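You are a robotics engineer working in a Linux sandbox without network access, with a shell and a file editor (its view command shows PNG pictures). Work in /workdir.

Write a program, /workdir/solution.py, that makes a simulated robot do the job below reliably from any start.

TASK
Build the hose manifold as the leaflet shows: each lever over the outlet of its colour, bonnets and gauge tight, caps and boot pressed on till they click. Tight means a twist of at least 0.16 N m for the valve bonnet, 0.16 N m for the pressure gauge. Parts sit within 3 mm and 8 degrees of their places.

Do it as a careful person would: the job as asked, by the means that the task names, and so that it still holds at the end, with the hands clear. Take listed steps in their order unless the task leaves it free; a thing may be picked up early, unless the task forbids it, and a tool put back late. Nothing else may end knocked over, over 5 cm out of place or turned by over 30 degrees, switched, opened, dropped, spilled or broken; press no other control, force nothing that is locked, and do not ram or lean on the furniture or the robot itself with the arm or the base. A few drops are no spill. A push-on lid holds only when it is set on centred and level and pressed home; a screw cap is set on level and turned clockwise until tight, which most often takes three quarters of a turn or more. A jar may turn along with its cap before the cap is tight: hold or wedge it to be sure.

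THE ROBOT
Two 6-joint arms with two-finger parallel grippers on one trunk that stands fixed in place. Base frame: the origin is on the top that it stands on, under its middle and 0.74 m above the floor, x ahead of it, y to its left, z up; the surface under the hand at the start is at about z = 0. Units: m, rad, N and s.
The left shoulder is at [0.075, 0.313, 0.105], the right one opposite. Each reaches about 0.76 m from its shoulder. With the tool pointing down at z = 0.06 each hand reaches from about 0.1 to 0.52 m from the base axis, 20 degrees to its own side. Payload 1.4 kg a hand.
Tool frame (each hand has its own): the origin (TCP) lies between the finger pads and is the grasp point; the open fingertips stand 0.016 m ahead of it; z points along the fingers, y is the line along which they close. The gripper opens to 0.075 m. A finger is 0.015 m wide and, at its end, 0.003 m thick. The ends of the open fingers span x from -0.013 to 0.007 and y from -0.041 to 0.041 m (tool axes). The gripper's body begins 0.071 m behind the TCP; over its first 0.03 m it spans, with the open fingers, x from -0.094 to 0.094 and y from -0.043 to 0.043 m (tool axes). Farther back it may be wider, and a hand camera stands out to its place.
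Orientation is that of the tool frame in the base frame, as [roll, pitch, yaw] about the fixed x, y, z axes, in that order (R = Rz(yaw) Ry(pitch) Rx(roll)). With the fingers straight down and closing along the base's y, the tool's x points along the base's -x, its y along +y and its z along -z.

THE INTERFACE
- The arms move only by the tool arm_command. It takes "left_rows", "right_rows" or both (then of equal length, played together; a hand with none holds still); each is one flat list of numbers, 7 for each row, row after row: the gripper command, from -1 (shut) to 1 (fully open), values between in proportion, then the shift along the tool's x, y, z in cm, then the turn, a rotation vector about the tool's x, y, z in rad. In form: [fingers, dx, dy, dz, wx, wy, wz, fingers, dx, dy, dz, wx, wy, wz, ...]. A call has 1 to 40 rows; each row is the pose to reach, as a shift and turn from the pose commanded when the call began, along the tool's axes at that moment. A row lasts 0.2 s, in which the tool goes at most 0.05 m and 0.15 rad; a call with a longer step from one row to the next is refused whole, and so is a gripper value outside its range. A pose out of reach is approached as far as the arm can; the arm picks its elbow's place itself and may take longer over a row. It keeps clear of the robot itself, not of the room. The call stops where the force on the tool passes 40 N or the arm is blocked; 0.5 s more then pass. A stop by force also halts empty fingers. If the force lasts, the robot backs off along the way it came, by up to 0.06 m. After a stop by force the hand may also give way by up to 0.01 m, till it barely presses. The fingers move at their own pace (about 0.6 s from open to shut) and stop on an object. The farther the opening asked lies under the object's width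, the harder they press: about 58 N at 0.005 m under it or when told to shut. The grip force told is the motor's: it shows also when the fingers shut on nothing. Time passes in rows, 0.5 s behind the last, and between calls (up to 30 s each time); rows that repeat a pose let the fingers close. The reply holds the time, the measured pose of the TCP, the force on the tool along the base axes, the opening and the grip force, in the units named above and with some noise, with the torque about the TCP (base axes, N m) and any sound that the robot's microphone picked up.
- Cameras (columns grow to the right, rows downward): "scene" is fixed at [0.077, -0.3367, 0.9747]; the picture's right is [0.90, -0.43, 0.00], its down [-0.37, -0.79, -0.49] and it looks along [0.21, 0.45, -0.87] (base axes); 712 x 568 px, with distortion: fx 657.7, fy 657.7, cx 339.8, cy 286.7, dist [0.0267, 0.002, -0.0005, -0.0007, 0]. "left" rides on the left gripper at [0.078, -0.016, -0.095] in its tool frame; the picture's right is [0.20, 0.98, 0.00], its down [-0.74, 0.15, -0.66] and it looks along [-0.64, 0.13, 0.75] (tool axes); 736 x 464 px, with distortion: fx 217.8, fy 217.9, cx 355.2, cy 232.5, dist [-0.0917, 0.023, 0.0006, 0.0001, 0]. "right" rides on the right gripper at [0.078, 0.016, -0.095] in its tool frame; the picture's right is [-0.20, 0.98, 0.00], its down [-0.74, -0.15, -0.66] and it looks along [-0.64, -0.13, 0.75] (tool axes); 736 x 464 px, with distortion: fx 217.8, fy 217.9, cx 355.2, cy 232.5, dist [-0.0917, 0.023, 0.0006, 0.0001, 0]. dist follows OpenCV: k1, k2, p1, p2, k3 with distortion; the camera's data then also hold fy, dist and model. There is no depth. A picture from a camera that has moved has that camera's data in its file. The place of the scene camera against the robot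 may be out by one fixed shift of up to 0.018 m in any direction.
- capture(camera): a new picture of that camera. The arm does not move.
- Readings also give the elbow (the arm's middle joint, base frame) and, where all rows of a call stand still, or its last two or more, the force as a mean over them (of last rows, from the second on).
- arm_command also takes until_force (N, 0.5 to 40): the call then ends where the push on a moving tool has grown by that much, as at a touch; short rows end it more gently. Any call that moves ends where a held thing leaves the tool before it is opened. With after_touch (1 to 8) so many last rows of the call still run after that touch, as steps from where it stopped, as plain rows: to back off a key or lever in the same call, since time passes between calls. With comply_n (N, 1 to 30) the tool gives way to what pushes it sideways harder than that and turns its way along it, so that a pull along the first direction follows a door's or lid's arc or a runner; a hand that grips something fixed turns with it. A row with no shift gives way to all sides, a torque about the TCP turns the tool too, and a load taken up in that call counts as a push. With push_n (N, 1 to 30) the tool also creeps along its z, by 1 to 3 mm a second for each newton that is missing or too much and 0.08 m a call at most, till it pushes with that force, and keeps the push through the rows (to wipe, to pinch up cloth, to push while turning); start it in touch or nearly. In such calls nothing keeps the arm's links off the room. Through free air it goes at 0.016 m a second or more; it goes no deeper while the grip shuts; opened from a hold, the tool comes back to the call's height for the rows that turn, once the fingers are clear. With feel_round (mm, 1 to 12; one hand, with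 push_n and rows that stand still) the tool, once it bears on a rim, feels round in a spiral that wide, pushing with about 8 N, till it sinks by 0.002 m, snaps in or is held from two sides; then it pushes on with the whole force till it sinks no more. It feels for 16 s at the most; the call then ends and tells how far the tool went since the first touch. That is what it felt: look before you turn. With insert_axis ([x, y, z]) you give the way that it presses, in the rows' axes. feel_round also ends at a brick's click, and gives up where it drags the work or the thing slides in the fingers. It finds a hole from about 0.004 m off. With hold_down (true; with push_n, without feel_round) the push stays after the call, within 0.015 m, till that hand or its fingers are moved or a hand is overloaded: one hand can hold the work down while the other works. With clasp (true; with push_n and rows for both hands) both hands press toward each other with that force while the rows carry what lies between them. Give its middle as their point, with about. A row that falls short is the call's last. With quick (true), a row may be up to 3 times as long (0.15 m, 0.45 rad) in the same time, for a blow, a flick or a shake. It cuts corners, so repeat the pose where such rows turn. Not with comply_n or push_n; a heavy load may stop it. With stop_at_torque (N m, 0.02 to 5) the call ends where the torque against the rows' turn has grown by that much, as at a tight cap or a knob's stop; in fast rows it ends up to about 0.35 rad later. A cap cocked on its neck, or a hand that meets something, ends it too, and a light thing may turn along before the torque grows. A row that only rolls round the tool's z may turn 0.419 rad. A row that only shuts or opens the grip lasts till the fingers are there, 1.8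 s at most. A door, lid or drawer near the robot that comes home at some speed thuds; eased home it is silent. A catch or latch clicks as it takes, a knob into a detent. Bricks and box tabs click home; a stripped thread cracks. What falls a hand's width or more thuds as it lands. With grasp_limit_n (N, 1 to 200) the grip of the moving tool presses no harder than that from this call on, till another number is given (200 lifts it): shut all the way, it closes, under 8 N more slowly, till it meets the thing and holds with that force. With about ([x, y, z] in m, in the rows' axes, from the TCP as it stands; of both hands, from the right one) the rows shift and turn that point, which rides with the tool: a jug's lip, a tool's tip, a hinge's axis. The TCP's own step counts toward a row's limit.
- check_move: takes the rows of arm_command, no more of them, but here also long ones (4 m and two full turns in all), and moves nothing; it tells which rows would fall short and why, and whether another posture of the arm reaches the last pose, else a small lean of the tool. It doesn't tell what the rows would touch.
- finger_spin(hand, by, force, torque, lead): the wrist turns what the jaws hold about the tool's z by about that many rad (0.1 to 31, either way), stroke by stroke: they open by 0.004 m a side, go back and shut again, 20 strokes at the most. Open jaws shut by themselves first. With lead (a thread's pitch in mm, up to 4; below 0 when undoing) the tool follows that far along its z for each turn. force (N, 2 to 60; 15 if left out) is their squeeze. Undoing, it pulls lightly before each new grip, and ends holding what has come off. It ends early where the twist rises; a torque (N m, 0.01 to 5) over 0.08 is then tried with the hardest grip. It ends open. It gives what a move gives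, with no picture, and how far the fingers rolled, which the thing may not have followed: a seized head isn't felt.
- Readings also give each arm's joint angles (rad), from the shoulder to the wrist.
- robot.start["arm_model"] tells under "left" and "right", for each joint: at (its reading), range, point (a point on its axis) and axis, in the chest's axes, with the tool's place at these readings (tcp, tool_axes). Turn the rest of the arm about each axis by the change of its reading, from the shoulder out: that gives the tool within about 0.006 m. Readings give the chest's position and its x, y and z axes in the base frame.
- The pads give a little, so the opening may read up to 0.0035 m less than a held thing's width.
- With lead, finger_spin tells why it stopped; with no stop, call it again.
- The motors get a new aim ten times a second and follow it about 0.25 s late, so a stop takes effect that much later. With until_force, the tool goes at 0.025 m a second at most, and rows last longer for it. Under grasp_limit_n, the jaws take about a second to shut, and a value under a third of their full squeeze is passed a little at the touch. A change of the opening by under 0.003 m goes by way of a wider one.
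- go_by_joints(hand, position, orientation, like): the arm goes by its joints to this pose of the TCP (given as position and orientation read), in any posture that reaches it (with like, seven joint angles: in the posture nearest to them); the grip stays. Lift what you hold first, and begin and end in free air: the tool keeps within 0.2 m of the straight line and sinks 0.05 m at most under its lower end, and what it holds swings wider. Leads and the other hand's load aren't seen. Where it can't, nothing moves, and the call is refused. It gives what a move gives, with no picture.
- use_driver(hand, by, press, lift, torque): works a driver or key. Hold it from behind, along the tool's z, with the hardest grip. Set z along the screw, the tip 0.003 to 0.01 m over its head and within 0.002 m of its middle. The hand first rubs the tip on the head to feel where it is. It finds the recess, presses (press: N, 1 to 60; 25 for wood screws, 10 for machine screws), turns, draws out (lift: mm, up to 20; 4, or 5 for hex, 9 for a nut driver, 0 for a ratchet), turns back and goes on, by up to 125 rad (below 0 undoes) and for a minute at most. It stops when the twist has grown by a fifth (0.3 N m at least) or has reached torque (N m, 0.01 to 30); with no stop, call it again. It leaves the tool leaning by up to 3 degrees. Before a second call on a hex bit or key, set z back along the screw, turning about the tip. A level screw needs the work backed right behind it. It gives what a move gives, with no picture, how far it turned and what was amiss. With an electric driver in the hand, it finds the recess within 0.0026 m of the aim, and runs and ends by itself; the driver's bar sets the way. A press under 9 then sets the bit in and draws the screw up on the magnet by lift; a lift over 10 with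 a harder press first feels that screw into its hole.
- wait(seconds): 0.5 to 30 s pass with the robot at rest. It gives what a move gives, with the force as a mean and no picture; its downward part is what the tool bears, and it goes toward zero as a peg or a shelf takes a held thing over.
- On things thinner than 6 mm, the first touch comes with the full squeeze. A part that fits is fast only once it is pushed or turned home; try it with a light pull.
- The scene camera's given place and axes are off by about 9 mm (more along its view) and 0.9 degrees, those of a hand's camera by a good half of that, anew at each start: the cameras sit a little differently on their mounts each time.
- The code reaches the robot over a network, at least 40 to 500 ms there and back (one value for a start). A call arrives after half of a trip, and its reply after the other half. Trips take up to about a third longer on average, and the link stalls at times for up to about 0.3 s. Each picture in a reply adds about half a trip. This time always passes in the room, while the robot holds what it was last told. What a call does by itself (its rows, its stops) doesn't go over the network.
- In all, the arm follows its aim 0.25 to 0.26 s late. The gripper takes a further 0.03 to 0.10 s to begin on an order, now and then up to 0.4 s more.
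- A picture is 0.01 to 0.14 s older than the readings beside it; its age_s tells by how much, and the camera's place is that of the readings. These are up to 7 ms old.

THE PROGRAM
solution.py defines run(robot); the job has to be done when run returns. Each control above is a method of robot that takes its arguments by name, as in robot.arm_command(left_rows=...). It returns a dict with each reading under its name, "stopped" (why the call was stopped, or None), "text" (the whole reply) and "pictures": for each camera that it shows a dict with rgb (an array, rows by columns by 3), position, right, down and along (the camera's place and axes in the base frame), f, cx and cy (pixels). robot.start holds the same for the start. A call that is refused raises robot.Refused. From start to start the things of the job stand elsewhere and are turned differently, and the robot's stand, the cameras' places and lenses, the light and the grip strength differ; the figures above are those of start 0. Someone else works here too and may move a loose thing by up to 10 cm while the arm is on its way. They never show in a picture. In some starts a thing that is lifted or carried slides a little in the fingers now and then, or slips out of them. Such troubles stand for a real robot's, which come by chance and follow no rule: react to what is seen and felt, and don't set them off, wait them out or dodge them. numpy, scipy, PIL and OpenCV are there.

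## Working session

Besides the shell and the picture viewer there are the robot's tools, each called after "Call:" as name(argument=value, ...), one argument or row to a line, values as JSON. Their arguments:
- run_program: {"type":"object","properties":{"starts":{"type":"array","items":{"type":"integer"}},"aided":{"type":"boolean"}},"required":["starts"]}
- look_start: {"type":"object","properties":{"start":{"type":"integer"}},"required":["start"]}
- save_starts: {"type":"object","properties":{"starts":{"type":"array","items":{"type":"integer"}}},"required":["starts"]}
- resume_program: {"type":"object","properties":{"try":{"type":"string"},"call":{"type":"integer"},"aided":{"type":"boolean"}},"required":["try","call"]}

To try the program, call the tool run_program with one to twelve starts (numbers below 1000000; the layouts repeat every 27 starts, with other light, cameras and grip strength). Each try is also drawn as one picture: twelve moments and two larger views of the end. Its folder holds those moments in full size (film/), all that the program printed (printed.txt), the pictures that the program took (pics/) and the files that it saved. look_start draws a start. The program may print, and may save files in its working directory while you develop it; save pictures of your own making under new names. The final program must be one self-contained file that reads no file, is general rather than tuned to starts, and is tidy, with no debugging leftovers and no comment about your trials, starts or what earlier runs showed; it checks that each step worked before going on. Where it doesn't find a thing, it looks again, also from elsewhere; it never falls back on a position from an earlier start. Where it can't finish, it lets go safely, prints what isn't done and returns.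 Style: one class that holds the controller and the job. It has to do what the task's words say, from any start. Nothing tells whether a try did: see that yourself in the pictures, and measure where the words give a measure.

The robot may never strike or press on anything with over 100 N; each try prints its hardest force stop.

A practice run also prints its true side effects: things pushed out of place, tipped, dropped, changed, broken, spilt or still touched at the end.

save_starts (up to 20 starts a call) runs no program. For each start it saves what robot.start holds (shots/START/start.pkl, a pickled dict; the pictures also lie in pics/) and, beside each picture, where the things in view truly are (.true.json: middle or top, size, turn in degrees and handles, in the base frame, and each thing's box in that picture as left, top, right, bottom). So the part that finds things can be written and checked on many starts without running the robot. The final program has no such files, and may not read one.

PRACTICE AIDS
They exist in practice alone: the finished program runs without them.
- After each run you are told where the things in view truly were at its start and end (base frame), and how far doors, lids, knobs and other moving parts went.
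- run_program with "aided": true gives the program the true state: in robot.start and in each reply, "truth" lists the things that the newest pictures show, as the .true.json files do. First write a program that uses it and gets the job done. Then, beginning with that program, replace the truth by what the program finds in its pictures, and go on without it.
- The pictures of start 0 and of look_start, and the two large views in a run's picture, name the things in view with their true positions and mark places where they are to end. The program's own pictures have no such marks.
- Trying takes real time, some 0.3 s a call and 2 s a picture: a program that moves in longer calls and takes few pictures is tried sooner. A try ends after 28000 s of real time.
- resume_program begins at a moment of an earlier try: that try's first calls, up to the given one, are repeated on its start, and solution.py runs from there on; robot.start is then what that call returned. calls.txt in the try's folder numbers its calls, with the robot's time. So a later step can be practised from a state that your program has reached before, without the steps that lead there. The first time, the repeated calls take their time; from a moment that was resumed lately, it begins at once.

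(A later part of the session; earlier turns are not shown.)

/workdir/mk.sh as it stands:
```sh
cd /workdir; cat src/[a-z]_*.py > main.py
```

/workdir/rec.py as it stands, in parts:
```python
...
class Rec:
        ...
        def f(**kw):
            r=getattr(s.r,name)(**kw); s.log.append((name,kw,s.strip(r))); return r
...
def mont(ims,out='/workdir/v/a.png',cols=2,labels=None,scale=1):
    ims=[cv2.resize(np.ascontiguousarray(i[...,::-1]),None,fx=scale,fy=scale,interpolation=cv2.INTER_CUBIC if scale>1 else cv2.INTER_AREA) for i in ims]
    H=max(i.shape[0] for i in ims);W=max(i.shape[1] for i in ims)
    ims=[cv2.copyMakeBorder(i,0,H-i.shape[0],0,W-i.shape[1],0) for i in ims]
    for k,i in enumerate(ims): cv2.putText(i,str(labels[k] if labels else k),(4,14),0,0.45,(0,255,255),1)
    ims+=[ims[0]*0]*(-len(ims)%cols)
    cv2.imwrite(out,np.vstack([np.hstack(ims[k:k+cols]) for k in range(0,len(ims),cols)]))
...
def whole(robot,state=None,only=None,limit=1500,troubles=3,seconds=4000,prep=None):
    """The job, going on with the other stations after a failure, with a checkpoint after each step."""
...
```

```bash
cd /workdir; sed -n 441,900p src/e_job.py
```

```text
            if "lever" in thing.kind:
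                grasp.yaw += wrap(bearing(frame[:3, 0]) - bearing(planned[:3, 0]))
            hand = self.grasp_poses(grasp, frame)[0]
            if self.room_for(arm, hand, grasp.opening, self.obstacles(arm, thing.middle, but=thing)) < min(0.001, grasp.room / 4):
                self.say("   no room") #D
                return False
            if not self.glide(arm, moved(hand, UP * 0.016), rest=2):
                return False
            if self.sees(self.look(arm), thing):
                break
            self.say("   look2 failed") #D
        sighting = thing.sightings[-1] #D
        self.say("   look2", (self.resting_frame(sighting) - frame)[:3, 3], "%.2f" % sighting.score, "depth z %.1f" % (1000 * sighting.frame[2, 3])) #D
        hand, in_hand = self.grasp_poses(grasp, self.close_frame(thing, 0.0, 0.0035))
        if part.grip:
            self.steer(arm, hand[:3, 3], 0.001, height_tolerance=0.0012)
        for _ in range(0 if part.grip else 2):
            self.steer(arm, hand[:3, 3] - self.dip_drift(arm, 0.007), 0.001, height_tolerance=0.002)
            self.touch_down(arm)
            if self.tip_height(arm) > 0.007 + 0.002 * len(self.tried):  # on something other than the table
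                self.say("   not the table", self.tip(arm)[:3, 3]) #D
                return False
            arm.touches.append(Record(q=arm.q, slope=None))
            hand, in_hand = self.grasp_poses(grasp, self.close_frame(thing, self.tip_height(arm), 0.001))
            self.say("   TOUCH %s %.1f" % (arm.name, 1000 * self.tip_height(arm)), "r %.2f" % norm((hand[:3, 3] - arm.base)[:2]), (hand - self.tip(arm))[:3, 3]) #D
            if norm((hand - self.tip(arm))[:2, 3]) < 0.003:
                break
        in_hand = inv(self.tip(arm)) @ hand @ in_hand
        in_hand[1, 3] -= carry(in_hand, (grasp.along, 0, part.grip))[1]
        self.grip(arm, thing.kind, in_hand, grasp.along)
        self.things = [other for other in self.things if norm(other.middle - thing.middle) > 0.02
                       and (other.kind != thing.kind or self.wanted(thing.kind) > 1)]
        self.tried.clear()
        self.glide(arm, moved(self.tip(arm), UP * 0.03), rest=2)
        self.see_held(self.look(arm), depth=0.0015 if part.grip else 0.0004)
        return True

    def close_frame(self, thing, table, doubt):
        """Where a thing rests by its last sighting, on a table at about that height. The flatter the camera looks at
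        it, the more its size in the picture counts instead."""
        sighting = thing.sightings[-1]
        middle = carry(sighting.frame, middle_of(thing.kind))
        steepness = (sighting.view.pose[2, 3] - middle[2]) / sighting.distance
        by_size = np.clip(middle[2] - thing.middle[2], -0.008, 0.008)
        return self.resting_frame(sighting, table + (by_size - table) / (1 + (0.0025 * steepness / doubt) ** 2))

    def sees(self, view, thing):
        return any(shown is thing for shown in self.update_map(view, thing.middle))

    def grip(self, arm, kind, in_hand, along=0.0):
        width = HANDLE_WIDTH if along else PARTS[kind].width
        self.rest(arm, 0)
        self.say("   width", arm.width, in_hand[:3, 3]) #D
        if not -0.001 < arm.width - width < 0.002:
            self.rest(arm, self.opening_for(kind))
            raise Trouble(f"the fingers did not get hold of the {kind}")
        arm.held = Record(kind=kind, frame=in_hand, width=arm.width, along=along, lay=self.tip(arm) @ in_hand)

    def let_go(self, arm, opening):
        arm.held = None
        self.rest(arm, opening)

    def turn_over(self, arm):
        """Stands the held lever on its handle's end and lets it tip onto its other side, toward the hand."""
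        kind, lane = arm.held.kind, [(x, 0, 0.07 * (x < -0.04)) for x in np.arange(-0.25, 0.12, 0.02)]

        def merit(flat):
            obstacles = self.obstacles(arm, flat[:3, 3], reach=0.3)
            room = self.room_for(arm, flat @ TOPPLING @ inv(arm.held.frame), self.opening_for(kind), obstacles)
            return min(room, 0.2 * clearance(obstacles, carry(flat, lane)).min())

        flat = max((upright(arm.base + polar(heading, reach), heading)
                    for heading in rad(np.arange(-60, 46, 3)) for reach in (0.35, 0.38, 0.41, 0.44)), key=merit)
        self.say("turn over", flat[:3, 3], "%.1f" % (1000 * merit(flat))) #D
        if merit(flat) < 0.003:
            raise Trouble(f"there is no room to turn the {kind} over")
        self.glide(arm, moved(self.tip(arm), UP * 0.19))
        self.put_down(arm, flat, TOPPLING)
        self.unsteady.add(kind)

    def put_down(self, arm, frame=None, lean=np.eye(4)):
        """Puts the held thing down so that it comes to rest at frame; lean is its pose from there as it is let go."""
        kind, frame = arm.held.kind, self.free_place(arm) if frame is None else frame
        stance = frame @ lean
        self.say("put down", kind, frame[:3, 3], "%.0f" % np.degrees(wrap(bearing(frame[:3, 0]) - bearing(self.left.base - frame[:3, 3]))), frame[:3, 2]) #D
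        self.fly(arm, moved(stance, UP * 0.03) @ inv(arm.held.frame))
        self.see_held(self.look(arm))
        self.glide(arm, moved(stance, UP * 0.008) @ inv(arm.held.frame), 0.008)
        self.touch_down(arm)
        self.truth(kind.split()[-1]) #D
        self.enter_thing(kind, moved(frame, (self.tip(arm) @ arm.held.frame - stance)[:3, 3] * [1, 1, 0]), 10)
        self.let_go(arm, self.opening_for(kind))
        self.glide(arm, moved(self.tip(arm), UP * 0.05))

    # ---------------------------------------------------------------- mounting

    def see_held(self, view, depth=0.0, blockers=()):
        """Fits the held thing anew. Its distance from the camera shows badly, so unless it has slid down in the
        fingers, that changes only by about depth."""
        held, tip = view.arm.held, self.tip(view.arm)
        frame, solids, heading = tip @ held.frame, shape_of(held.kind), 0.03 * ("lever" in held.kind)
        ray = unit(frame[:3, 3] - view.pose[:3, 3])
        across = unit(np.cross(ray, UP))
        near, score = fit(view, solids, frame, [0.001, 0.001, depth, 0.02, 0.02, heading], 4, blockers,
                          axes=np.c_[across, np.cross(ray, across), ray])
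        if score < 0.6:
            slid, better = fit(view, solids, frame, [0.0007, 0.0007, 0.006, 0.1, 0.1, heading], 16, blockers,
                               pivot=(held.along, 0, PARTS[held.kind].grip))
            if better > score + 0.15:
                near, score = slid, better
                self.say("    SLID") #D
        self.say("    held %.2f" % score, (inv(tip) @ near)[:3, 3], "axis", near[:2, 2]) #D
        self.show(view, solids, near, blockers) #D
        if score > 0.4:
            held.frame = inv(tip) @ near

    def see_station(self, view, station, blockers, search=5):
        frame, score = fit(view, station.solids, station.frame, [0.002, 0.002, 0, 0, 0, 0], search, blockers)
        self.show(view, station.solids, frame, blockers) #D
        self.say("    station %.2f" % score, (frame - station.frame)[:3, 3]) #D
        if score > 0.35:
            station.frame = frame

    def aim_at(self, station, search=5):
        """Looks at the held thing and at its place."""
        arm, view = self.left, self.look(self.left)
        self.see_held(view, blockers=placed(station.solids, station.frame))
        self.see_station(view, station, placed(SHAPES[arm.held.kind], self.tip(arm) @ arm.held.frame), search)

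    def held_foot(self):
        return carry(self.tip(self.left), self.left.held.frame[:3, 3])

    def lower_to(self, station, height, heading):
        self.glide(self.left, self.holding(self.left.held.frame, station.frame[:3, 3] + UP * height, heading), 0.005)

    def lifts_off(self, height):
        """Lifts the held part's foot to about this height; False if something holds it down."""
        arm = self.left
        self.dip(arm, self.held_foot()[2] - height)
        if self.held_foot()[2] > height - 0.0035 or self.fast:
            return not self.fast
        rise = -self.dip(arm, self.held_foot()[2] - height - 0.007)
        self.say("    pull %.1f" % (1000 * rise), self.reply["left_wrist_force"]) #D
        self.rest(arm)
        return rise > 0.003

    def thread_catches(self, station, heading):
        """Gives the held part a first twist, and tries with a pull whether its thread has caught."""
        arm, foot, hand = self.left, self.held_foot(), self.tip(self.left)
        self.follow(arm, self.joint_path(arm, [upright(foot - UP * 0.003, -angle) @ pose(-foot) @ hand
                                               for angle in np.linspace(0, FIRST_TWIST, 7)[1:]]))
        self.say("    twisted", self.held_foot() - foot, self.reply["left_wrist_force"]) #D
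        height = PARTS[arm.held.kind].edges[-1] + 0.006
        if not self.lifts_off(height):
            return True
        self.lower_to(station, height, heading)
        return False

    def slide_held(self, rise):
        """Moves the estimate of the held part along the camera's line of sight, so that it comes higher by rise."""
        arm, tip = self.left, self.tip(self.left)
        ray = self.held_foot() - (tip @ arm.mount)[:3, 3]
        arm.held.frame = inv(tip) @ moved(tip @ arm.held.frame, ray / ray[2] * rise)

    def pass_edge(self, station, edge, heading):
        """Works the held part's foot down past an edge, peck by peck, till it is through or its thread has caught.

        Where the part first stops on the edge, that tells how far from the camera it truly is."""
        arm, part = self.left, PARTS[self.left.held.kind]
        ahead, threaded = polar(bearing(-self.tip(arm)[:3, 0])), part.turns and edge == part.edges[-1]
        stop = None
        for attempt, (along, across) in enumerate(SEARCH):
            if self.held_foot()[2] < edge + 0.003:
                self.lifts_off(edge + 0.006)
            if self.fast:
                return
            if attempt and edge == part.edges[0] and (attempt == 1 or stop > edge):
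                self.slide_held(np.clip(edge - 0.0006 - stop, -0.003, 0.003))
            if attempt in (0, 1, 5):
                self.aim_at(station)
            goal = station.frame[:3, 3] + UP * edge + (along * ahead + across * np.cross(UP, ahead)) * MM
            self.steer(arm, goal - self.dip_drift(arm, 0.004), 0.0004, arm.held.frame[:3, 3])
            self.dip(arm, self.held_foot()[2] - edge + 0.01, rows=4)
            stop = self.held_foot()[2]
            self.say("   peck %s %.0f" % (arm.held.kind, edge * 1000), attempt, (along, across), self.held_foot() - station.frame[:3, 3] - UP * edge, "lag", (arm.aim - arm.q)[1:2]) #D
            if not self.fast and norm((self.held_foot() - goal)[:2]) > 0.006:
                continue
            if threaded and stop < edge + 0.004 and self.thread_catches(station, heading):
                return
            if self.fast or not threaded and stop < edge - min(0.005, 0.6 * (edge - part.home)):
                return
        raise Trouble(f"the {arm.held.kind} would not go on")

    def bring(self, station, heading):
        """Brings the held part over its station."""
        arm, top = self.left, top_of(station.solids)
        self.fly(arm, self.holding(arm.held.frame, station.frame[:3, 3] + UP * (top + 0.014), heading))
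        self.aim_at(station, search=8)
        if (self.tip(arm) @ arm.held.frame)[2, 2] < np.cos(rad(2.5)):
            self.lower_to(station, top + 0.009, heading)
        self.steer(arm, station.frame[:3, 3] + UP * (top + 0.007), 0.001, arm.held.frame[:3, 3], 0.002)

    def set_on(self, station, heading):
        """Works the held part down onto its station."""
        part = PARTS[self.left.held.kind]
        for edge in part.edges:
            if self.held_foot()[2] > edge + 0.014:
                self.lower_to(station, edge + 0.005, heading)
            if self.held_foot()[2] > edge - 0.006:
                self.pass_edge(station, edge, heading)
        low = max(part.home, 0.08 - part.grip) + 0.002 * part.turns
        for _ in range(3):
            if self.held_foot()[2] > low + 0.004:
                self.lower_to(station, low, heading)
                self.say("    lowered", self.held_foot() - station.frame[:3, 3]) #D

    def screw(self, station, kind, free_turns):
        """Turns the part on a station clockwise, stroke by stroke, till it is tight; briskly for its free turns."""
        arm, part, opening = self.left, PARTS[kind], self.opening_for(kind) - 0.006
        obstacles, height = self.obstacles_round(station), self.held_foot()[2]
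        sink = (height - part.home) / (2 * np.pi * part.turns)
        outward, turned, enough = bearing(station.frame[:3, 3] - arm.base), 0.0, 0.55
        self.let_go(arm, opening)

        def hand(angle, tilt):
            above = max(height - sink * turned, part.home) + part.grip
            return hand_pose(station.frame[:3, 3] + UP * above, outward + angle, tilt)

        def angle_now():
            return wrap(bearing(-self.tip(arm)[:3, 0]) - outward)

        def strokes(first, last, step):
            return self.joint_path(arm, [hand(a, tilt) for a in np.linspace(first, last, int(abs(last - first) / step) + 2)[1:]])

        def stroke_end(side, tilt):
            blocked = (a for a in rad(np.arange(20, 61, 5)) if self.room_for(arm, hand(side * a, tilt), opening, obstacles, 0.004) < 0.006)
            return side * (next(blocked, rad(65)) - rad(5))

        tilt = max(rad([12, 17, 22, 27, 32]), key=lambda t: stroke_end(1, t) - stroke_end(-1, t) - t)
        most, least = stroke_end(1, tilt), stroke_end(-1, tilt)
        self.say("screw", kind, np.degrees(tilt), np.degrees(most), np.degrees(least)) #D
        self.glide(arm, hand(angle_now(), tilt), rest=0)
        while turned < 2 * np.pi * (part.turns + 1.5):
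            self.follow(arm, strokes(angle_now(), most, 0.125), opening, rest=1)
            self.steer(arm, hand(most, tilt)[:3, 3], 0.002, height_tolerance=0.002, tries=2)
            self.rest(arm, 0)
            if abs(arm.width - part.width) > 0.004:
                raise Trouble(f"the fingers lost the {kind}")
            start = angle_now()
            step = 0.12 if turned + start - least < 2 * np.pi * free_turns else 0.07
            if not self.follow(arm, strokes(start, least, step), rest=0, stop_at_torque=0.25) or self.twist() > 0.3:
                stop = angle_now()
                for extra in rad(np.arange(2, 13, 2)):
                    self.follow(arm, self.joint_path(arm, [hand(stop - extra, tilt)]))
                    self.say("    more %.2f" % self.twist(), "%.1f" % np.degrees(stop - angle_now())) #D
                    if self.twist() > enough:
                        self.say("   tight after %.2f turns" % ((turned + start - angle_now()) / 2 / np.pi)) #D
                        self.fast = True
                        return self.rest(arm)
                if self.twist() > 0.3:  # the fingers slip before the twist is that high
                    enough = max(enough - 0.08, 0.33)
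            turned += max(start - angle_now(), 0.2)
            self.say("   stroke %.2f" % (turned / 2 / np.pi), "%.2f" % self.twist(), self.tip(arm)[:3, 3] - hand(least, tilt)[:3, 3]) #D
            self.rest(arm, opening)
        raise Trouble(f"the {kind} does not tighten")

    def twist(self):
        return self.reply["left_torque"][2]

    def click_home(self, kind):
        point = carry(self.left.held.frame, (0, 0, PARTS[kind].grip))
        for force in (8, 13, 18, 23, 28):
            if not self.fast:
                self.press(self.left, force, point)
        if not self.fast:
            raise Trouble(f"the {kind} did not click")

    def square_plug(self, valve, heading):
        """Turns a plug till its flats lie along heading, as the width of a grip on them tells."""
        arm, place = self.left, valve.frame[:3, 3] + UP * 0.101
        tilt = next((t for t in rad(np.arange(8, 40, 3)) if all(self.joints_for(
            arm, hand_pose(place + UP * 0.01, heading + np.pi + a, t)) is not None for a in (-0.25, 0.25))), rad(40))
        way = -np.sign(wrap(heading - bearing(arm.base - place))) or 1

        def hand(angle, above=0.0):
            return hand_pose(valve.frame[:3, 3] + UP * (0.101 + above), heading + np.pi + angle, tilt)

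        self.fly(arm, hand(0, 0.035), 0.03)
        self.see_station(self.look(arm), valve, (), 8)
        self.glide(arm, hand(0), 0.01)
        for _ in range(10):
            self.steer(arm, hand(0)[:3, 3], 0.001, tries=4)
            self.rest(arm, 0)
            self.say("   flats", arm.width) #D
            self.truth("plug") #D
            if arm.width < 0.0074:
                self.rest(arm, 0.03)
                return
            self.glide(arm, hand(way * rad(26)))
            self.rest(arm, 0.03)
            self.glide(arm, hand(0), rest=2)
        raise Trouble("a plug would not turn")

    def swing_lever(self, valve, angle):
        """Pushes a lever, which points off its outlet by angle, round with the shut fingertips."""
        arm, outlet, side = self.left, bearing(-self.body[:3, 0]), np.sign(angle)

        def hand(angle, gap=0.0, height=0.093):
            place = carry(upright(valve.frame[:3, 3], outlet + angle), (0.056, side * (0.0173 + gap), height))
            return hand_pose(place, bearing(place - arm.base), rad(12))

        self.say("   swing %.1f" % np.degrees(angle)) #D
        self.fly(arm, hand(angle, 0.007, 0.13), 0)
        self.glide(arm, hand(angle, 0.007), 0.01)
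        self.follow(arm, self.joint_path(arm, [hand(a) for a in np.linspace(angle, side * 0.03, int(abs(angle) / 0.07) + 3)]))
        self.steer(arm, hand(0)[:3, 3], 0.001, height_tolerance=0.003, tries=3)
        self.glide(arm, hand(0, 0.006, 0.1), 0.005)
        self.glide(arm, hand(0, 0.006, 0.13))
        valve.heading = outlet

    def fit_on(self, view, station, kind):
        """How clearly a picture shows a part on a station, and where."""
        solids, home, fixed, found = shape_of(kind), PARTS[kind].home, self.fixtures(), []
        self.see_station(view, station, placed(solids, upright(station.frame[:3, 3] + UP * home, station.heading)))
        own = placed(station.solids, station.frame)
        turns = rad(np.arange(-32, 33, 8)) if kind in station.done else [0]
        for height, aside in product(np.arange(home, top_of(station.solids) + 0.003, 0.009), turns):
            frame, edges = fit(view, solids, upright(station.frame[:3, 3] + UP * height, station.heading + aside),
                               [0.0004, 0.0004, 0.004, 0, 0, 0.1 * ("lever" in kind)], 6, own)
            colour = colour_match(view, solids, frame, own + fixed[:1])[0]
            found.append((edges + 0.3 * colour - 2 * abs(frame[2, 3] - home), frame))
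        score, frame = max(found, key=lambda f: f[0])
        self.show(view, solids, frame, own) #D
        self.say("  CHECK", kind, "%.2f" % score, frame[:3, 3] - station.frame[:3, 3] - UP * home, "heading %.1f" % np.degrees(wrap(bearing(frame[:3, 0]) - station.heading)), "fast" * self.fast, " ".join("%.2f" % f[0] for f in found)) #D
        return score, frame

    def seen_on(self, station, kind):
        """Where a part stands on a station; None if it isn't there, seen from three sides."""
        arm, foot = self.left, station.frame[:3, 3]
        for aside in rad([0, 35, -35]):
            if aside or norm(self.tip(arm)[:2, 3] - foot[:2]) > 0.03 or self.tip(arm)[2, 3] < 0.11:
                self.fly(arm, hand_pose(foot + UP * TRAVEL_HEIGHT, bearing(foot - arm.base) + aside, rad(10)), WIDEST)
            score, frame = self.fit_on(self.look(arm), station, kind)
            self.truth(kind.split()[-1]) #D
            if score > 0.6:
                return frame
        return None

    def take_again(self, station, kind, frame):
        """Grips a part that stands on its station but isn't home; returns which way it points."""
        arm, part, foot = self.left, PARTS[kind], frame[:3, 3]
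        for tilt in rad(np.arange(11, 33, 3)):
            in_hand = inv(hand_pose(UP * max(part.grip, 0.003), np.pi, tilt))
            heading, room = self.mounting_heading(kind, in_hand, station)
            if room > (AMPLE_ROOM if tilt < rad(28) else LEAST_ROOM):
                hand = self.holding(in_hand, foot, heading)
                self.fly(arm, moved(hand, UP * 0.04), self.opening_for(kind))
                self.glide(arm, hand, 0.01)
                self.steer(arm, hand[:3, 3], 0.001)
                self.grip(arm, kind, in_hand)
                self.see_held(self.look(arm), 0.0015, placed(station.solids, station.frame))
                return heading
        raise Trouble(f"the {kind} is out of reach")

    # ---------------------------------------------------------------- the job

    def mount(self, kind, station, frame):
        """Puts a part in its place. If it already stands on its station, frame tells where."""
        arm, part = self.left, PARTS[kind]
        if frame is None:
            self.fast = False
            if "lever" in kind:
                station.heading = self.lever_heading(kind, station)
                self.square_plug(station, station.heading)
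            heading = self.fetch(kind, station)
            self.bring(station, heading)
        else:
            heading = self.take_again(station, kind, frame)
        self.set_on(station, heading)
        if part.turns:
            self.screw(station, kind, part.turns - 0.5 if frame is None else 0)
        if part.clicks:
            self.click_home(kind)
        self.let_go(arm, self.opening_for(kind))
        self.glide(arm, moved(self.tip(arm), UP * 0.045), 0.01)

    def free_hands(self):
        """Lifts the hands clear after a mishap, and puts down what they hold."""
        for arm in self.arms:
            try:
                if not arm.held and arm.opening == 0:
                    self.rest(arm, min(arm.width + 0.02, WIDEST))
                self.rise(arm)
                if arm.held:
                    self.put_down(arm)
            except (Trouble, self.robot.Refused) as trouble:
                print(f"{arm.name} hand: {trouble}")
                self.say("TROUBLE freeing", trouble) #D

    def install(self, kind, station):
        """Mounts a part, again and again till it is seen to sit right. A lever that is on already is only set right."""
        part, frame, outlet, self.station = PARTS[kind], None, bearing(-self.body[:3, 0]), station
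        station.solids = [s for s in station.solids if s.round or kind not in station.done]
        for _ in range(7):
            try:
                if "lever" in kind and frame is not None and frame[2, 3] < part.home + part.proud:
                    self.swing_lever(station, wrap(bearing(frame[:3, 0]) - outlet))
                elif kind not in station.done:
                    self.mount(kind, station, frame)
            except (Trouble, self.robot.Refused) as trouble:
                print(f"{kind}: {trouble}")
                self.say("TROUBLE", trouble) #D
                self.free_hands()
                if self.left.held or self.right.held:
                    break
            frame = self.seen_on(station, kind)
            if frame is None or frame[2, 3] > part.home + part.proud or ((part.turns or part.clicks) and not self.fast):
                continue
            if "lever" not in kind or abs(wrap(bearing(frame[:3, 0]) - outlet)) < rad(3):
                station.solids = station.solids + placed(shape_of(kind), upright(UP * part.home, np.pi))
                station.done.append(kind)
                return
        raise DeadEnd(f"the {kind} could not be mounted")

    def steps(self):
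        """The leaflet's steps in their order, the farthest valve first. The levers come up once more at the end,
        since a hand may have brushed them."""
        valves = sorted(self.valves, key=lambda valve: -norm(valve.frame[:3, 3] - self.left.base))
        levers = [(valve.name + " lever", valve) for valve in valves]
        return [*product(("plug", "ring", "bonnet"), valves), ("gauge", self.port), ("boot", self.port),
                *product(["collar"], valves), *levers, *product(["cap"], valves), *levers]

    def build(self):
        """Does the job, or as much of it as can be done in order, and leaves the hands clear."""
        steps = None
        try:
            self.survey()
            steps = self.steps()
            while steps:
                self.install(*steps[0])
                steps.pop(0)
            print("The manifold is built.")
        except (Trouble, DeadEnd, self.robot.Refused) as trouble:
            left = "all of the job" if steps is None else ", ".join(dict.fromkeys(f"{kind} ({at.name})" for kind, at in steps))
            print(f"Stopped, as {trouble}. Not done: {left}.")
            self.free_hands()
        for arm in self.arms:
            try:
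                self.park(arm)
            except (Trouble, self.robot.Refused) as trouble:
                print(f"{arm.name} hand: {trouble}")


def run(robot):
    ManifoldBuilder(robot).build()
```

```bash
cd /workdir; ls runs/045_start168 runs/045_start168/pics | head -120; cat rec.py; cat vw.py
```

```text
runs/045_start168:
calls.txt
film
film.png
pics
printed.txt
solution.py

runs/045_start168/pics:
000_left.json
000_left.png
000_right.json
000_right.png
000_scene.json
000_scene.png
011_right.json
011_right.png
013_right.json
013_right.png
016_right.json
016_right.png
018_right.json
018_right.png
021_right.json
021_right.png
024_right.json
024_right.png
026_right.json
026_right.png
029_right.json
029_right.png
032_right.json
032_right.png
034_right.json
034_right.png
037_right.json
037_right.png
039_right.json
039_right.png
044_left.json
044_left.png
046_left.json
046_left.png
049_left.json
049_left.png
051_left.json
051_left.png
054_left.json
054_left.png
056_left.json
056_left.png
059_left.json
059_left.png
061_left.json
061_left.png
064_left.json
064_left.png
066_left.json
066_left.png
069_left.json
069_left.png
071_left.json
071_left.png
073_left.json
073_left.png
076_left.json
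076_left.png
078_left.json
078_left.png
081_left.json
081_left.png
083_left.json
083_left.png
086_left.json
086_left.png
088_left.json
088_left.png
092_left.json
092_left.png
095_left.json
095_left.png
102_left.json
102_left.png
112_left.json
112_left.png
153_left.json
153_left.png
225_left.json
225_left.png
239_left.json
239_left.png
241_left.json
241_left.png
243_left.json
243_left.png
245_left.json
245_left.png
299_left.json
299_left.png
302_left.json
302_left.png
311_left.json
311_left.png
313_left.json
313_left.png
322_left.json
322_left.png
331_left.json
331_left.png
370_left.json
370_left.png
440_left.json
440_left.png
453_left.json
453_left.png
455_left.json
455_left.png
457_left.json
457_left.png
459_left.json
import pickle,numpy as np,cv2,glob,os,sys,time
np.set_printoptions(precision=4,suppress=True,linewidth=200)
class Rec:
    """Proxy that logs every call (pictures without pixels)."""
    def __init__(s,robot): s.r=robot; s.start=robot.start; s.Refused=robot.Refused; s.log=[('start',{},s.strip(robot.start))]; s.lags=[]
    def strip(s,r): return {k:({c:{a:b for a,b in p.items() if a!='rgb'} for c,p in v.items()} if k=='pictures' else v) for k,v in r.items()}
    def __getattr__(s,name):
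        def f(**kw):
            r=getattr(s.r,name)(**kw); s.log.append((name,kw,s.strip(r))); return r
        return f
    def save(s): pickle.dump(s.log,open('log.pkl','wb')); pickle.dump(s.lags,open('lags.pkl','wb'))
def rundir(run):
    """'-' = newest, '12.5' = call 12 start 5, '-.5' = newest call, start 5"""
    run=str(run); n,_,k=run.partition('.')
    if n=='-': n=sorted(glob.glob('/workdir/runs/*'))[-1].split('/')[-1][:3]
    return sorted(glob.glob(f'/workdir/runs/{int(n):03d}_*'+(f'start{k}' if k else '')))[0]
def load(run):
    d=rundir(run); L=pickle.load(open(d+'/log.pkl','rb')); F=sorted(glob.glob(d+'/pics/*.png'),key=lambda f:int(os.path.basename(f).split('_')[0]))
    F=F[len(F)-sum(len(r.get('pictures') or {}) for n,k,r in L[1:]):]; i=0
    for name,kw,r in L:
        for c,p in (r.get('pictures') or {}).items():
            if name=='start': p['file']=d+f'/pics/000_{c}.png'
            else: p['file']=F[i]; i+=1
    return L
def pixels(p):
    if 'rgb' not in p: p['rgb']=np.ascontiguousarray(cv2.imread(p['file'])[...,::-1])
    return p
def mont(ims,out='/workdir/v/a.png',cols=2,labels=None,scale=1):
    ims=[cv2.resize(np.ascontiguousarray(i[...,::-1]),None,fx=scale,fy=scale,interpolation=cv2.INTER_CUBIC if scale>1 else cv2.INTER_AREA) for i in ims]
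    H=max(i.shape[0] for i in ims);W=max(i.shape[1] for i in ims)
    ims=[cv2.copyMakeBorder(i,0,H-i.shape[0],0,W-i.shape[1],0) for i in ims]
    for k,i in enumerate(ims): cv2.putText(i,str(labels[k] if labels else k),(4,14),0,0.45,(0,255,255),1)
    ims+=[ims[0]*0]*(-len(ims)%cols)
    cv2.imwrite(out,np.vstack([np.hstack(ims[k:k+cols]) for k in range(0,len(ims),cols)]))
def devclass(Base):
    import main
    class D(Base):
        def say(s,*a):
            f=lambda x: '['+' '.join('%.1f'%(1000*k) for k in x)+']' if isinstance(x,np.ndarray) else '%.4g'%x if isinstance(x,float) else str(x)
            print(len(s.robot.log)+s.__dict__.get('base',0)-1,*map(f,a),file=OUT,flush=True)
            if a[0]=='TROUBLE':
                s.troubles=s.__dict__.get('troubles',0)+1
                if s.troubles>=MAXT[0]: raise Abort()
            if s.reply['time']>MAXT[1]: MAXT[1]=1e9; raise Abort()
        def show(s,view,solids,frame,blockers=()):
            SHOW.append((len(s.robot.log)-1,main.outline(view,solids,frame,blockers)[1].astype(np.float32)))
        def keep(s,tag):
            for v in s.shots: v.image=v.colours=v.open=None
            d={k:v for k,v in s.__dict__.items() if k!='robot'}; d['base']=len(s.robot.log)+s.__dict__.get('base',0)-1
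            pickle.dump(d,open(f'state_{tag}.pkl','wb')); s.say('== checkpoint',tag)
        def truth(s,name):
            T=[t for t in s.robot.log[-1][2].get('truth') or [] if name in t['name']]; p=s.tip(s.left)[:3,3]
            if T: t=min(T,key=lambda t:np.linalg.norm(t['centre']-p)); s.say('    TRUTH',name,t['centre'],t.get('yaw'),t.get('tilt'),t['foot_top_z'])
    return D
class Abort(Exception): pass
SHOW=[]; OUT=None; MAXT=[3,1e9]
def start(robot,state=None):
    global OUT
    import main
    OUT=open('out.txt','w'); robot=Rec(robot); D=devclass(main.ManifoldBuilder)
    if state is None: return D(robot)
    b=D.__new__(D); b.__dict__.update(pickle.load(open(rundir(state[0])+f'/state_{state[1]}.pkl','rb'))); b.robot=robot; robot.log[0][1]['base']=b.base; b.troubles=0; b.__dict__.setdefault('tried',[]); b.__dict__.setdefault('inverted',set()); return b
def finish(b):
    b.robot.save(); pickle.dump(SHOW,open('show.pkl','wb'))
def whole(robot,state=None,only=None,limit=1500,troubles=3,seconds=4000,prep=None):
    """The job, going on with the other stations after a failure, with a checkpoint after each step."""
    import main,traceback,shutil
    MAXT[:]=troubles,seconds
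    b=start(robot,state); shutil.copy(main.__file__,'main_copy.txt'); failed=[]; t0=time.time()
    try:
        if state is None: b.survey(); b.keep('survey')
        if prep: prep(b)
        S=b.steps()
        for i,(kind,st) in enumerate(S):
            if kind in st.done and not any(k==kind and o is st for k,o in S[:i]) or st.name in failed: continue
            if only and not only(kind,st): continue
            if len(b.robot.log)>limit: b.say('LIMIT'); break
            b.say('=====',kind,st.name,'t=%.0f real=%.0f'%(b.reply['time'],time.time()-t0))
            try: b.install(kind,st); b.keep(kind.split()[-1]+'_'+st.name+'2'*(st.done.count(kind)>1))
            except (main.Trouble,main.DeadEnd) as e: b.say('FAILED',kind,st.name,e); failed.append(st.name)
            finish(b)
        if 'truth' in b.robot.start:
            f=b.valves[1].frame[:3,3]; b.fly(b.left,main.hand_pose(f*[0.9,1,1]+[0,0,0.2],main.bearing(f-b.left.base),0.2),0.075); T=b.robot.capture(camera='left')['truth']
            B=next(t for t in T if 'body' in t['name']); F=np.linalg.inv(main.upright(np.array(B['centre'])*[1,1,0],np.radians(B['yaw']+90)))
            b.say('FINAL',' '.join('%s(%.0f,%.0f,%.0f%s%s)'%(t['name'].split()[-1],*main.carry(F,t['centre'])*1000,',y%.0f'%np.degrees(main.wrap(np.radians(t['yaw']-B['yaw']))) if 'lever' in t['name'] else '',',t%d'%t['tilt'] if t['tilt']>2 else '') for t in sorted(T,key=lambda t:t['name']) if t['centre'][2]>0.06))
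        for a in b.arms: b.park(a)
        b.say('END',failed,'t=%.0f real=%.0f'%(b.reply['time'],time.time()-t0))
    except Abort: b.say('ABORT','t=%.0f'%b.reply['time'])
    except Exception: b.say('CRASH',traceback.format_exc())
    finally: finish(b)
def hardest(robot,port=True,valve=True,**kw):
    """one valve and the port, with the worst placed parts"""
    import main
    B=main.ManifoldBuilder; plan=B.plan; drag=B.drag
    def hard(b,t):
        r=min(np.linalg.norm((t.middle-a.base)[:2]) for a in b.arms); return max((r-0.4)/0.28,(0.25-r)/0.16,(0.2-np.linalg.norm(t.middle[:2]))/0.1)
    def ok(b,t):
        T=[o for o in b.things if o.kind==t.kind and o.support>0.7] or [t]
        if any(o.support>=10 and len(o.sightings)<3 for o in T): return t.support>=10 and len(t.sightings)<3
        return t is max(T,key=lambda o:hard(b,o))
    B.plan=lambda b,T,st: plan(b,[t for t in T if ok(b,t)],st)
    B.drag=lambda b,t,a: ok(b,t) and drag(b,t,a)
    steps=B.steps
    def some(b):
        c=max((t for t in b.things if 'lever' in t.kind),key=lambda t:hard(b,t)).kind.split()[0]
        return [(k,s) for k,s in steps(b) if s.name==c and valve or s.name=='port' and port]
    B.steps=some; whole(robot,**kw)
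def tipping(robot,**kw):
    """tips parts over on purpose, then mounts just those"""
    import main
    B=main.ManifoldBuilder; plan,drag,steps,install,stances=B.plan,B.drag,B.steps,B.install,main.stances; others=[]
    ok=lambda t: all(np.linalg.norm(t.middle-o)>0.015 for o in others)
    B.plan=lambda b,T,st: plan(b,[t for t in T if ok(t)],st)
    B.drag=lambda b,t,a: ok(t) and drag(b,t,a)
    B.steps=lambda b:[(k,s) for k,s in steps(b) if k in('plug','ring','bonnet') and s is b.valves[1] or k=='gauge']
    def inst(b,kind,st):
        if kind!='ring':
            b.station=st; b.unsteady.add(kind); T=sorted((t for t in b.things if t.kind==kind and t.support>0.7),key=lambda t:abs(np.linalg.norm(t.middle-b.left.base)-0.33))
            others[:]=[t.middle for t in T[1:]]; b.mounting_heading=lambda *a:(0,-1)
            for angle in (90,180)[:1 if kind=='plug' else 2]:
                main.stances=lambda k,f:[main.tipped(k,s*angle) for s in (1,-1)]
                for _ in range(3):
                    try:
                        g=b.plan([max((t for t in b.things if t.kind==kind and ok(t)),key=lambda t:t.support)],st)
                        if g is None: b.say('no grasp to tip'); break
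                        if b.pick(g): b.put_down(g.arm); break
                    except main.Trouble as e: b.say('TROUBLE tipping',e); break
            main.stances=stances; del b.mounting_heading
            b.things=[t for t in b.things if t.kind!=kind or not ok(t)]; b.say('-- tipped')
            for v in b.tour(b.left,9):
                S=[t for t in b.update_map(v) if t.kind==kind and ok(t)]
                if S: b.say('   seen',*['%s %.0f %.2f'%((t.middle*1000).round(),np.degrees(np.arccos(t.frame[2,2])),t.sightings[-1].score) for t in S])
                if any(t.support>1.2 for t in S): break
            b.truth(kind)
        install(b,kind,st)
    B.install=inst; whole(robot,**kw)
def sync(b,forget=None):
    for a in b.arms: b.note(a,b.robot.start); b.note(a,b.robot.start); a.in_step=False; a.parked=False; a.aim=a.q
    b.things=[t for t in b.things if t.kind!=forget]
def flipping(robot,count=2,**kw):
    """turns levers upside down on purpose, then fetches them"""
    import main
    B=main.ManifoldBuilder; steps,tell=B.steps,B.tell_side; forced=set()
    B.steps=lambda b:[(k,s) for k,s in steps(b) if 'lever' in k][:count]
    def told(b,t):
        tell(b,t)
        if t.kind not in forced and t.kind not in b.unsteady: forced.add(t.kind); b.inverted.add(t.kind); b.say('   forced')
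    B.tell_side=told
    def inst(b,kind,st):
        b.station=st; b.unsteady.add(kind); st.heading=b.lever_heading(kind,st)
        for _ in range(2):
            try: b.fetch(kind,st); b.put_down(b.left); return
            except (main.Trouble,robot.Refused) as e: b.say('TROUBLE',e); b.free_hands()
    B.install=inst; whole(robot,**kw)
"""vw.py RUN.K:call[:x,y,half] ... -> raw pictures with overlays"""
from rec import *
ims=[];lab=[];cache={}
cols=int(sys.argv[1]); W=1440//cols
for a in sys.argv[2:]:
    r,i,*roi=a.split(':')
    if r not in cache: cache[r]=load(r),pickle.load(open(rundir(r)+'/show.pkl','rb'))
    L,S=cache[r]; base=L[0][1].get('base',0); i=min((j for j,x in enumerate(L) if x[0]=='capture'),key=lambda j:abs(j+base-int(i)))
    im=pixels(list(L[i][2]['pictures'].values())[0])['rgb']; P=[p for j,p in S if j==i and len(p)]; x=y=0
    if roi:
        v=eval(roi[0]); cx,cy,h=v if not np.isscalar(v) else (*((P[0].max(0)+P[0].min(0))/2 if P else (360,195)),v)
        x=int(np.clip(cx-h,0,736-2*h)); y=int(np.clip(cy-h,0,464-2*h)); im=im[y:y+2*h,x:x+2*h]
    sc=W/im.shape[1]; im=cv2.resize(im,None,fx=sc,fy=sc,interpolation=cv2.INTER_CUBIC if sc>1 else cv2.INTER_AREA)
    for k,px in enumerate(P):
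        for p in px: cv2.circle(im,tuple(int(k) for k in np.round(((p-[x,y]+.5)*sc-.5)*16)),6,[(255,0,255),(0,255,255),(0,255,0)][k%3],-1,cv2.LINE_AA,4)
    ims.append(im); lab.append(f'{r}:{i+base}')
mont(ims,cols=cols,labels=lab)
```

```bash
cd /workdir; cat > solution.py <<'E'
import sys; sys.path.insert(0,'/workdir')
from main import *
import rec
def run(robot): rec.whole(robot, troubles=4, seconds=3600, limit=620, only=lambda k,s:k=='plug')
E
sh mk.sh; python3 - <<'E'
import cv2,glob,rec
d='runs/045_start168/pics/'
F=sorted(glob.glob(d+'*_left.png')); print([f[len(d):len(d)+3] for f in F])
ims=[cv2.imread(d+'%03d_left.png'%i)[...,::-1] for i in (92,95,102,112,153,225)]
rec.mont(ims,cols=2,labels=[92,95,102,112,153,225])
E
```

```text
['000', '044', '046', '049', '051', '054', '056', '059', '061', '064', '066', '069', '071', '073', '076', '078', '081', '083', '086', '088', '092', '095', '102', '112', '153', '225', '239', '241', '243', '245', '299', '302', '311', '313', '322', '331', '370', '440', '453', '455', '457', '459', '461', '464', '470', '472', '475', '487', '489', '493', '501', '503', '512', '515', '522', '524', '527', '539', '542', '544', '546', '548', '550', '552', '554', '557', '559', '561', '563', '565', '567', '569', '571', '573', '576', '578', '580', '582', '584', '586', '588', '590', '592', '595']
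```

View /workdir/v/a.png

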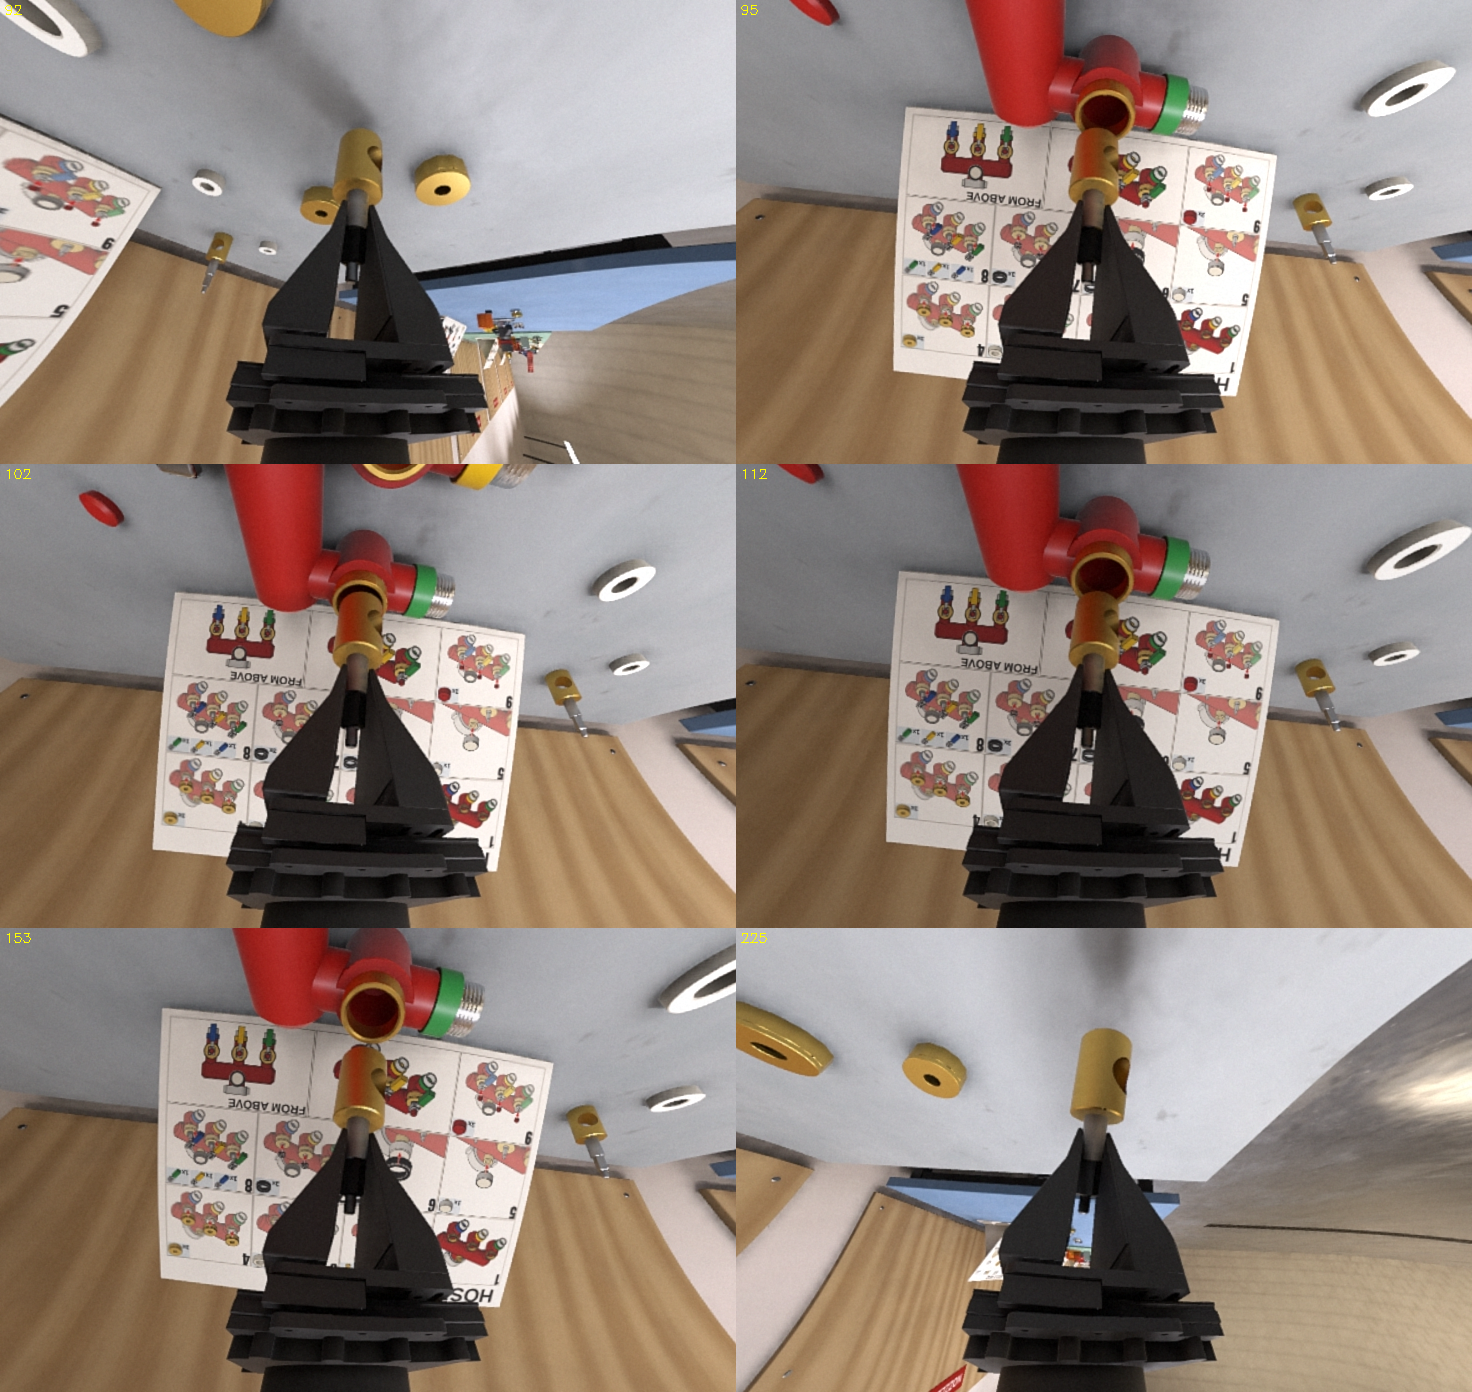

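Call:
run_program(
  starts=[168],
  aided=true,
)

```text
start 168: the program ran to its end; ended at 502 s after 290 calls; force stops 1, the hardest at 40 N; side effects: none; picture: runs/046_start168/film.png
truly, at the start (base frame, m): manifold body middle [0.454, 0.225, 0.04], turned 177.0 degrees; valve plug middle [0.171, 0.214, 0.052], turned -111.0 degrees; gland ring middle [0.53, 0.494, 0.007], turned 19.0 degrees; spacer collar middle [0.23, -0.12, 0.005], turned 72.0 degrees; valve lever middle [0.144, -0.003, 0.008], turned 161.0 degrees; valve plug middle [0.341, 0.538, 0.052], turned -95.0 degrees; gland ring middle [0.452, 0.375, 0.007], turned -88.0 degrees; spacer collar middle [0.323, 0.028, 0.005], turned 78.0 degrees; valve lever middle [0.276, 0.083, 0.008], turned 90.0 degrees; valve plug middle [0.677, 0.577, 0.052], turned 128.0 degrees; gland ring middle [0.63, 0.642, 0.007], turned 21.0 degrees; spacer collar middle [0.411, -0.096, 0.005], turned 108.0 degrees; valve lever middle [0.449, 0.011, 0.008], turned -49.0 degrees; valve bonnet middle [0.311, 0.629, 0.011], turned -118.0 degrees; stem cap middle [0.291, -0.069, 0.007], turned -67.0 degrees; valve bonnet middle [0.443, 0.598, 0.011], turned -88.0 degrees
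truly, at the end (base frame, m): manifold body middle [0.454, 0.225, 0.04], turned 177.0 degrees; valve plug middle [0.455, 0.255, 0.068], turned -92.0 degrees; gland ring middle [0.53, 0.494, 0.007], turned 19.0 degrees; spacer collar middle [0.23, -0.12, 0.005], turned 72.0 degrees; valve lever middle [0.144, -0.003, 0.008], turned 161.0 degrees; gland ring middle [0.452, 0.375, 0.007], turned -88.0 degrees; spacer collar middle [0.323, 0.028, 0.005], turned 78.0 degrees; valve lever middle [0.276, 0.083, 0.008], turned 90.0 degrees; valve plug middle [0.362, 0.26, 0.068], turned 96.0 degrees; gland ring middle [0.63, 0.642, 0.007], turned 21.0 degrees; spacer collar middle [0.411, -0.096, 0.005], turned 108.0 degrees; valve lever middle [0.449, 0.011, 0.008], turned -49.0 degrees; valve bonnet middle [0.311, 0.629, 0.011], turned -118.0 degrees; stem cap middle [0.291, -0.069, 0.007], turned -67.0 degrees; valve bonnet middle [0.443, 0.598, 0.011], turned -88.0 degrees; stem cap middle [0.533, 0.028, 0.007], turned 51.0 degrees
plug: the plug would not go on
left hand: the hand found nothing to bear on
```

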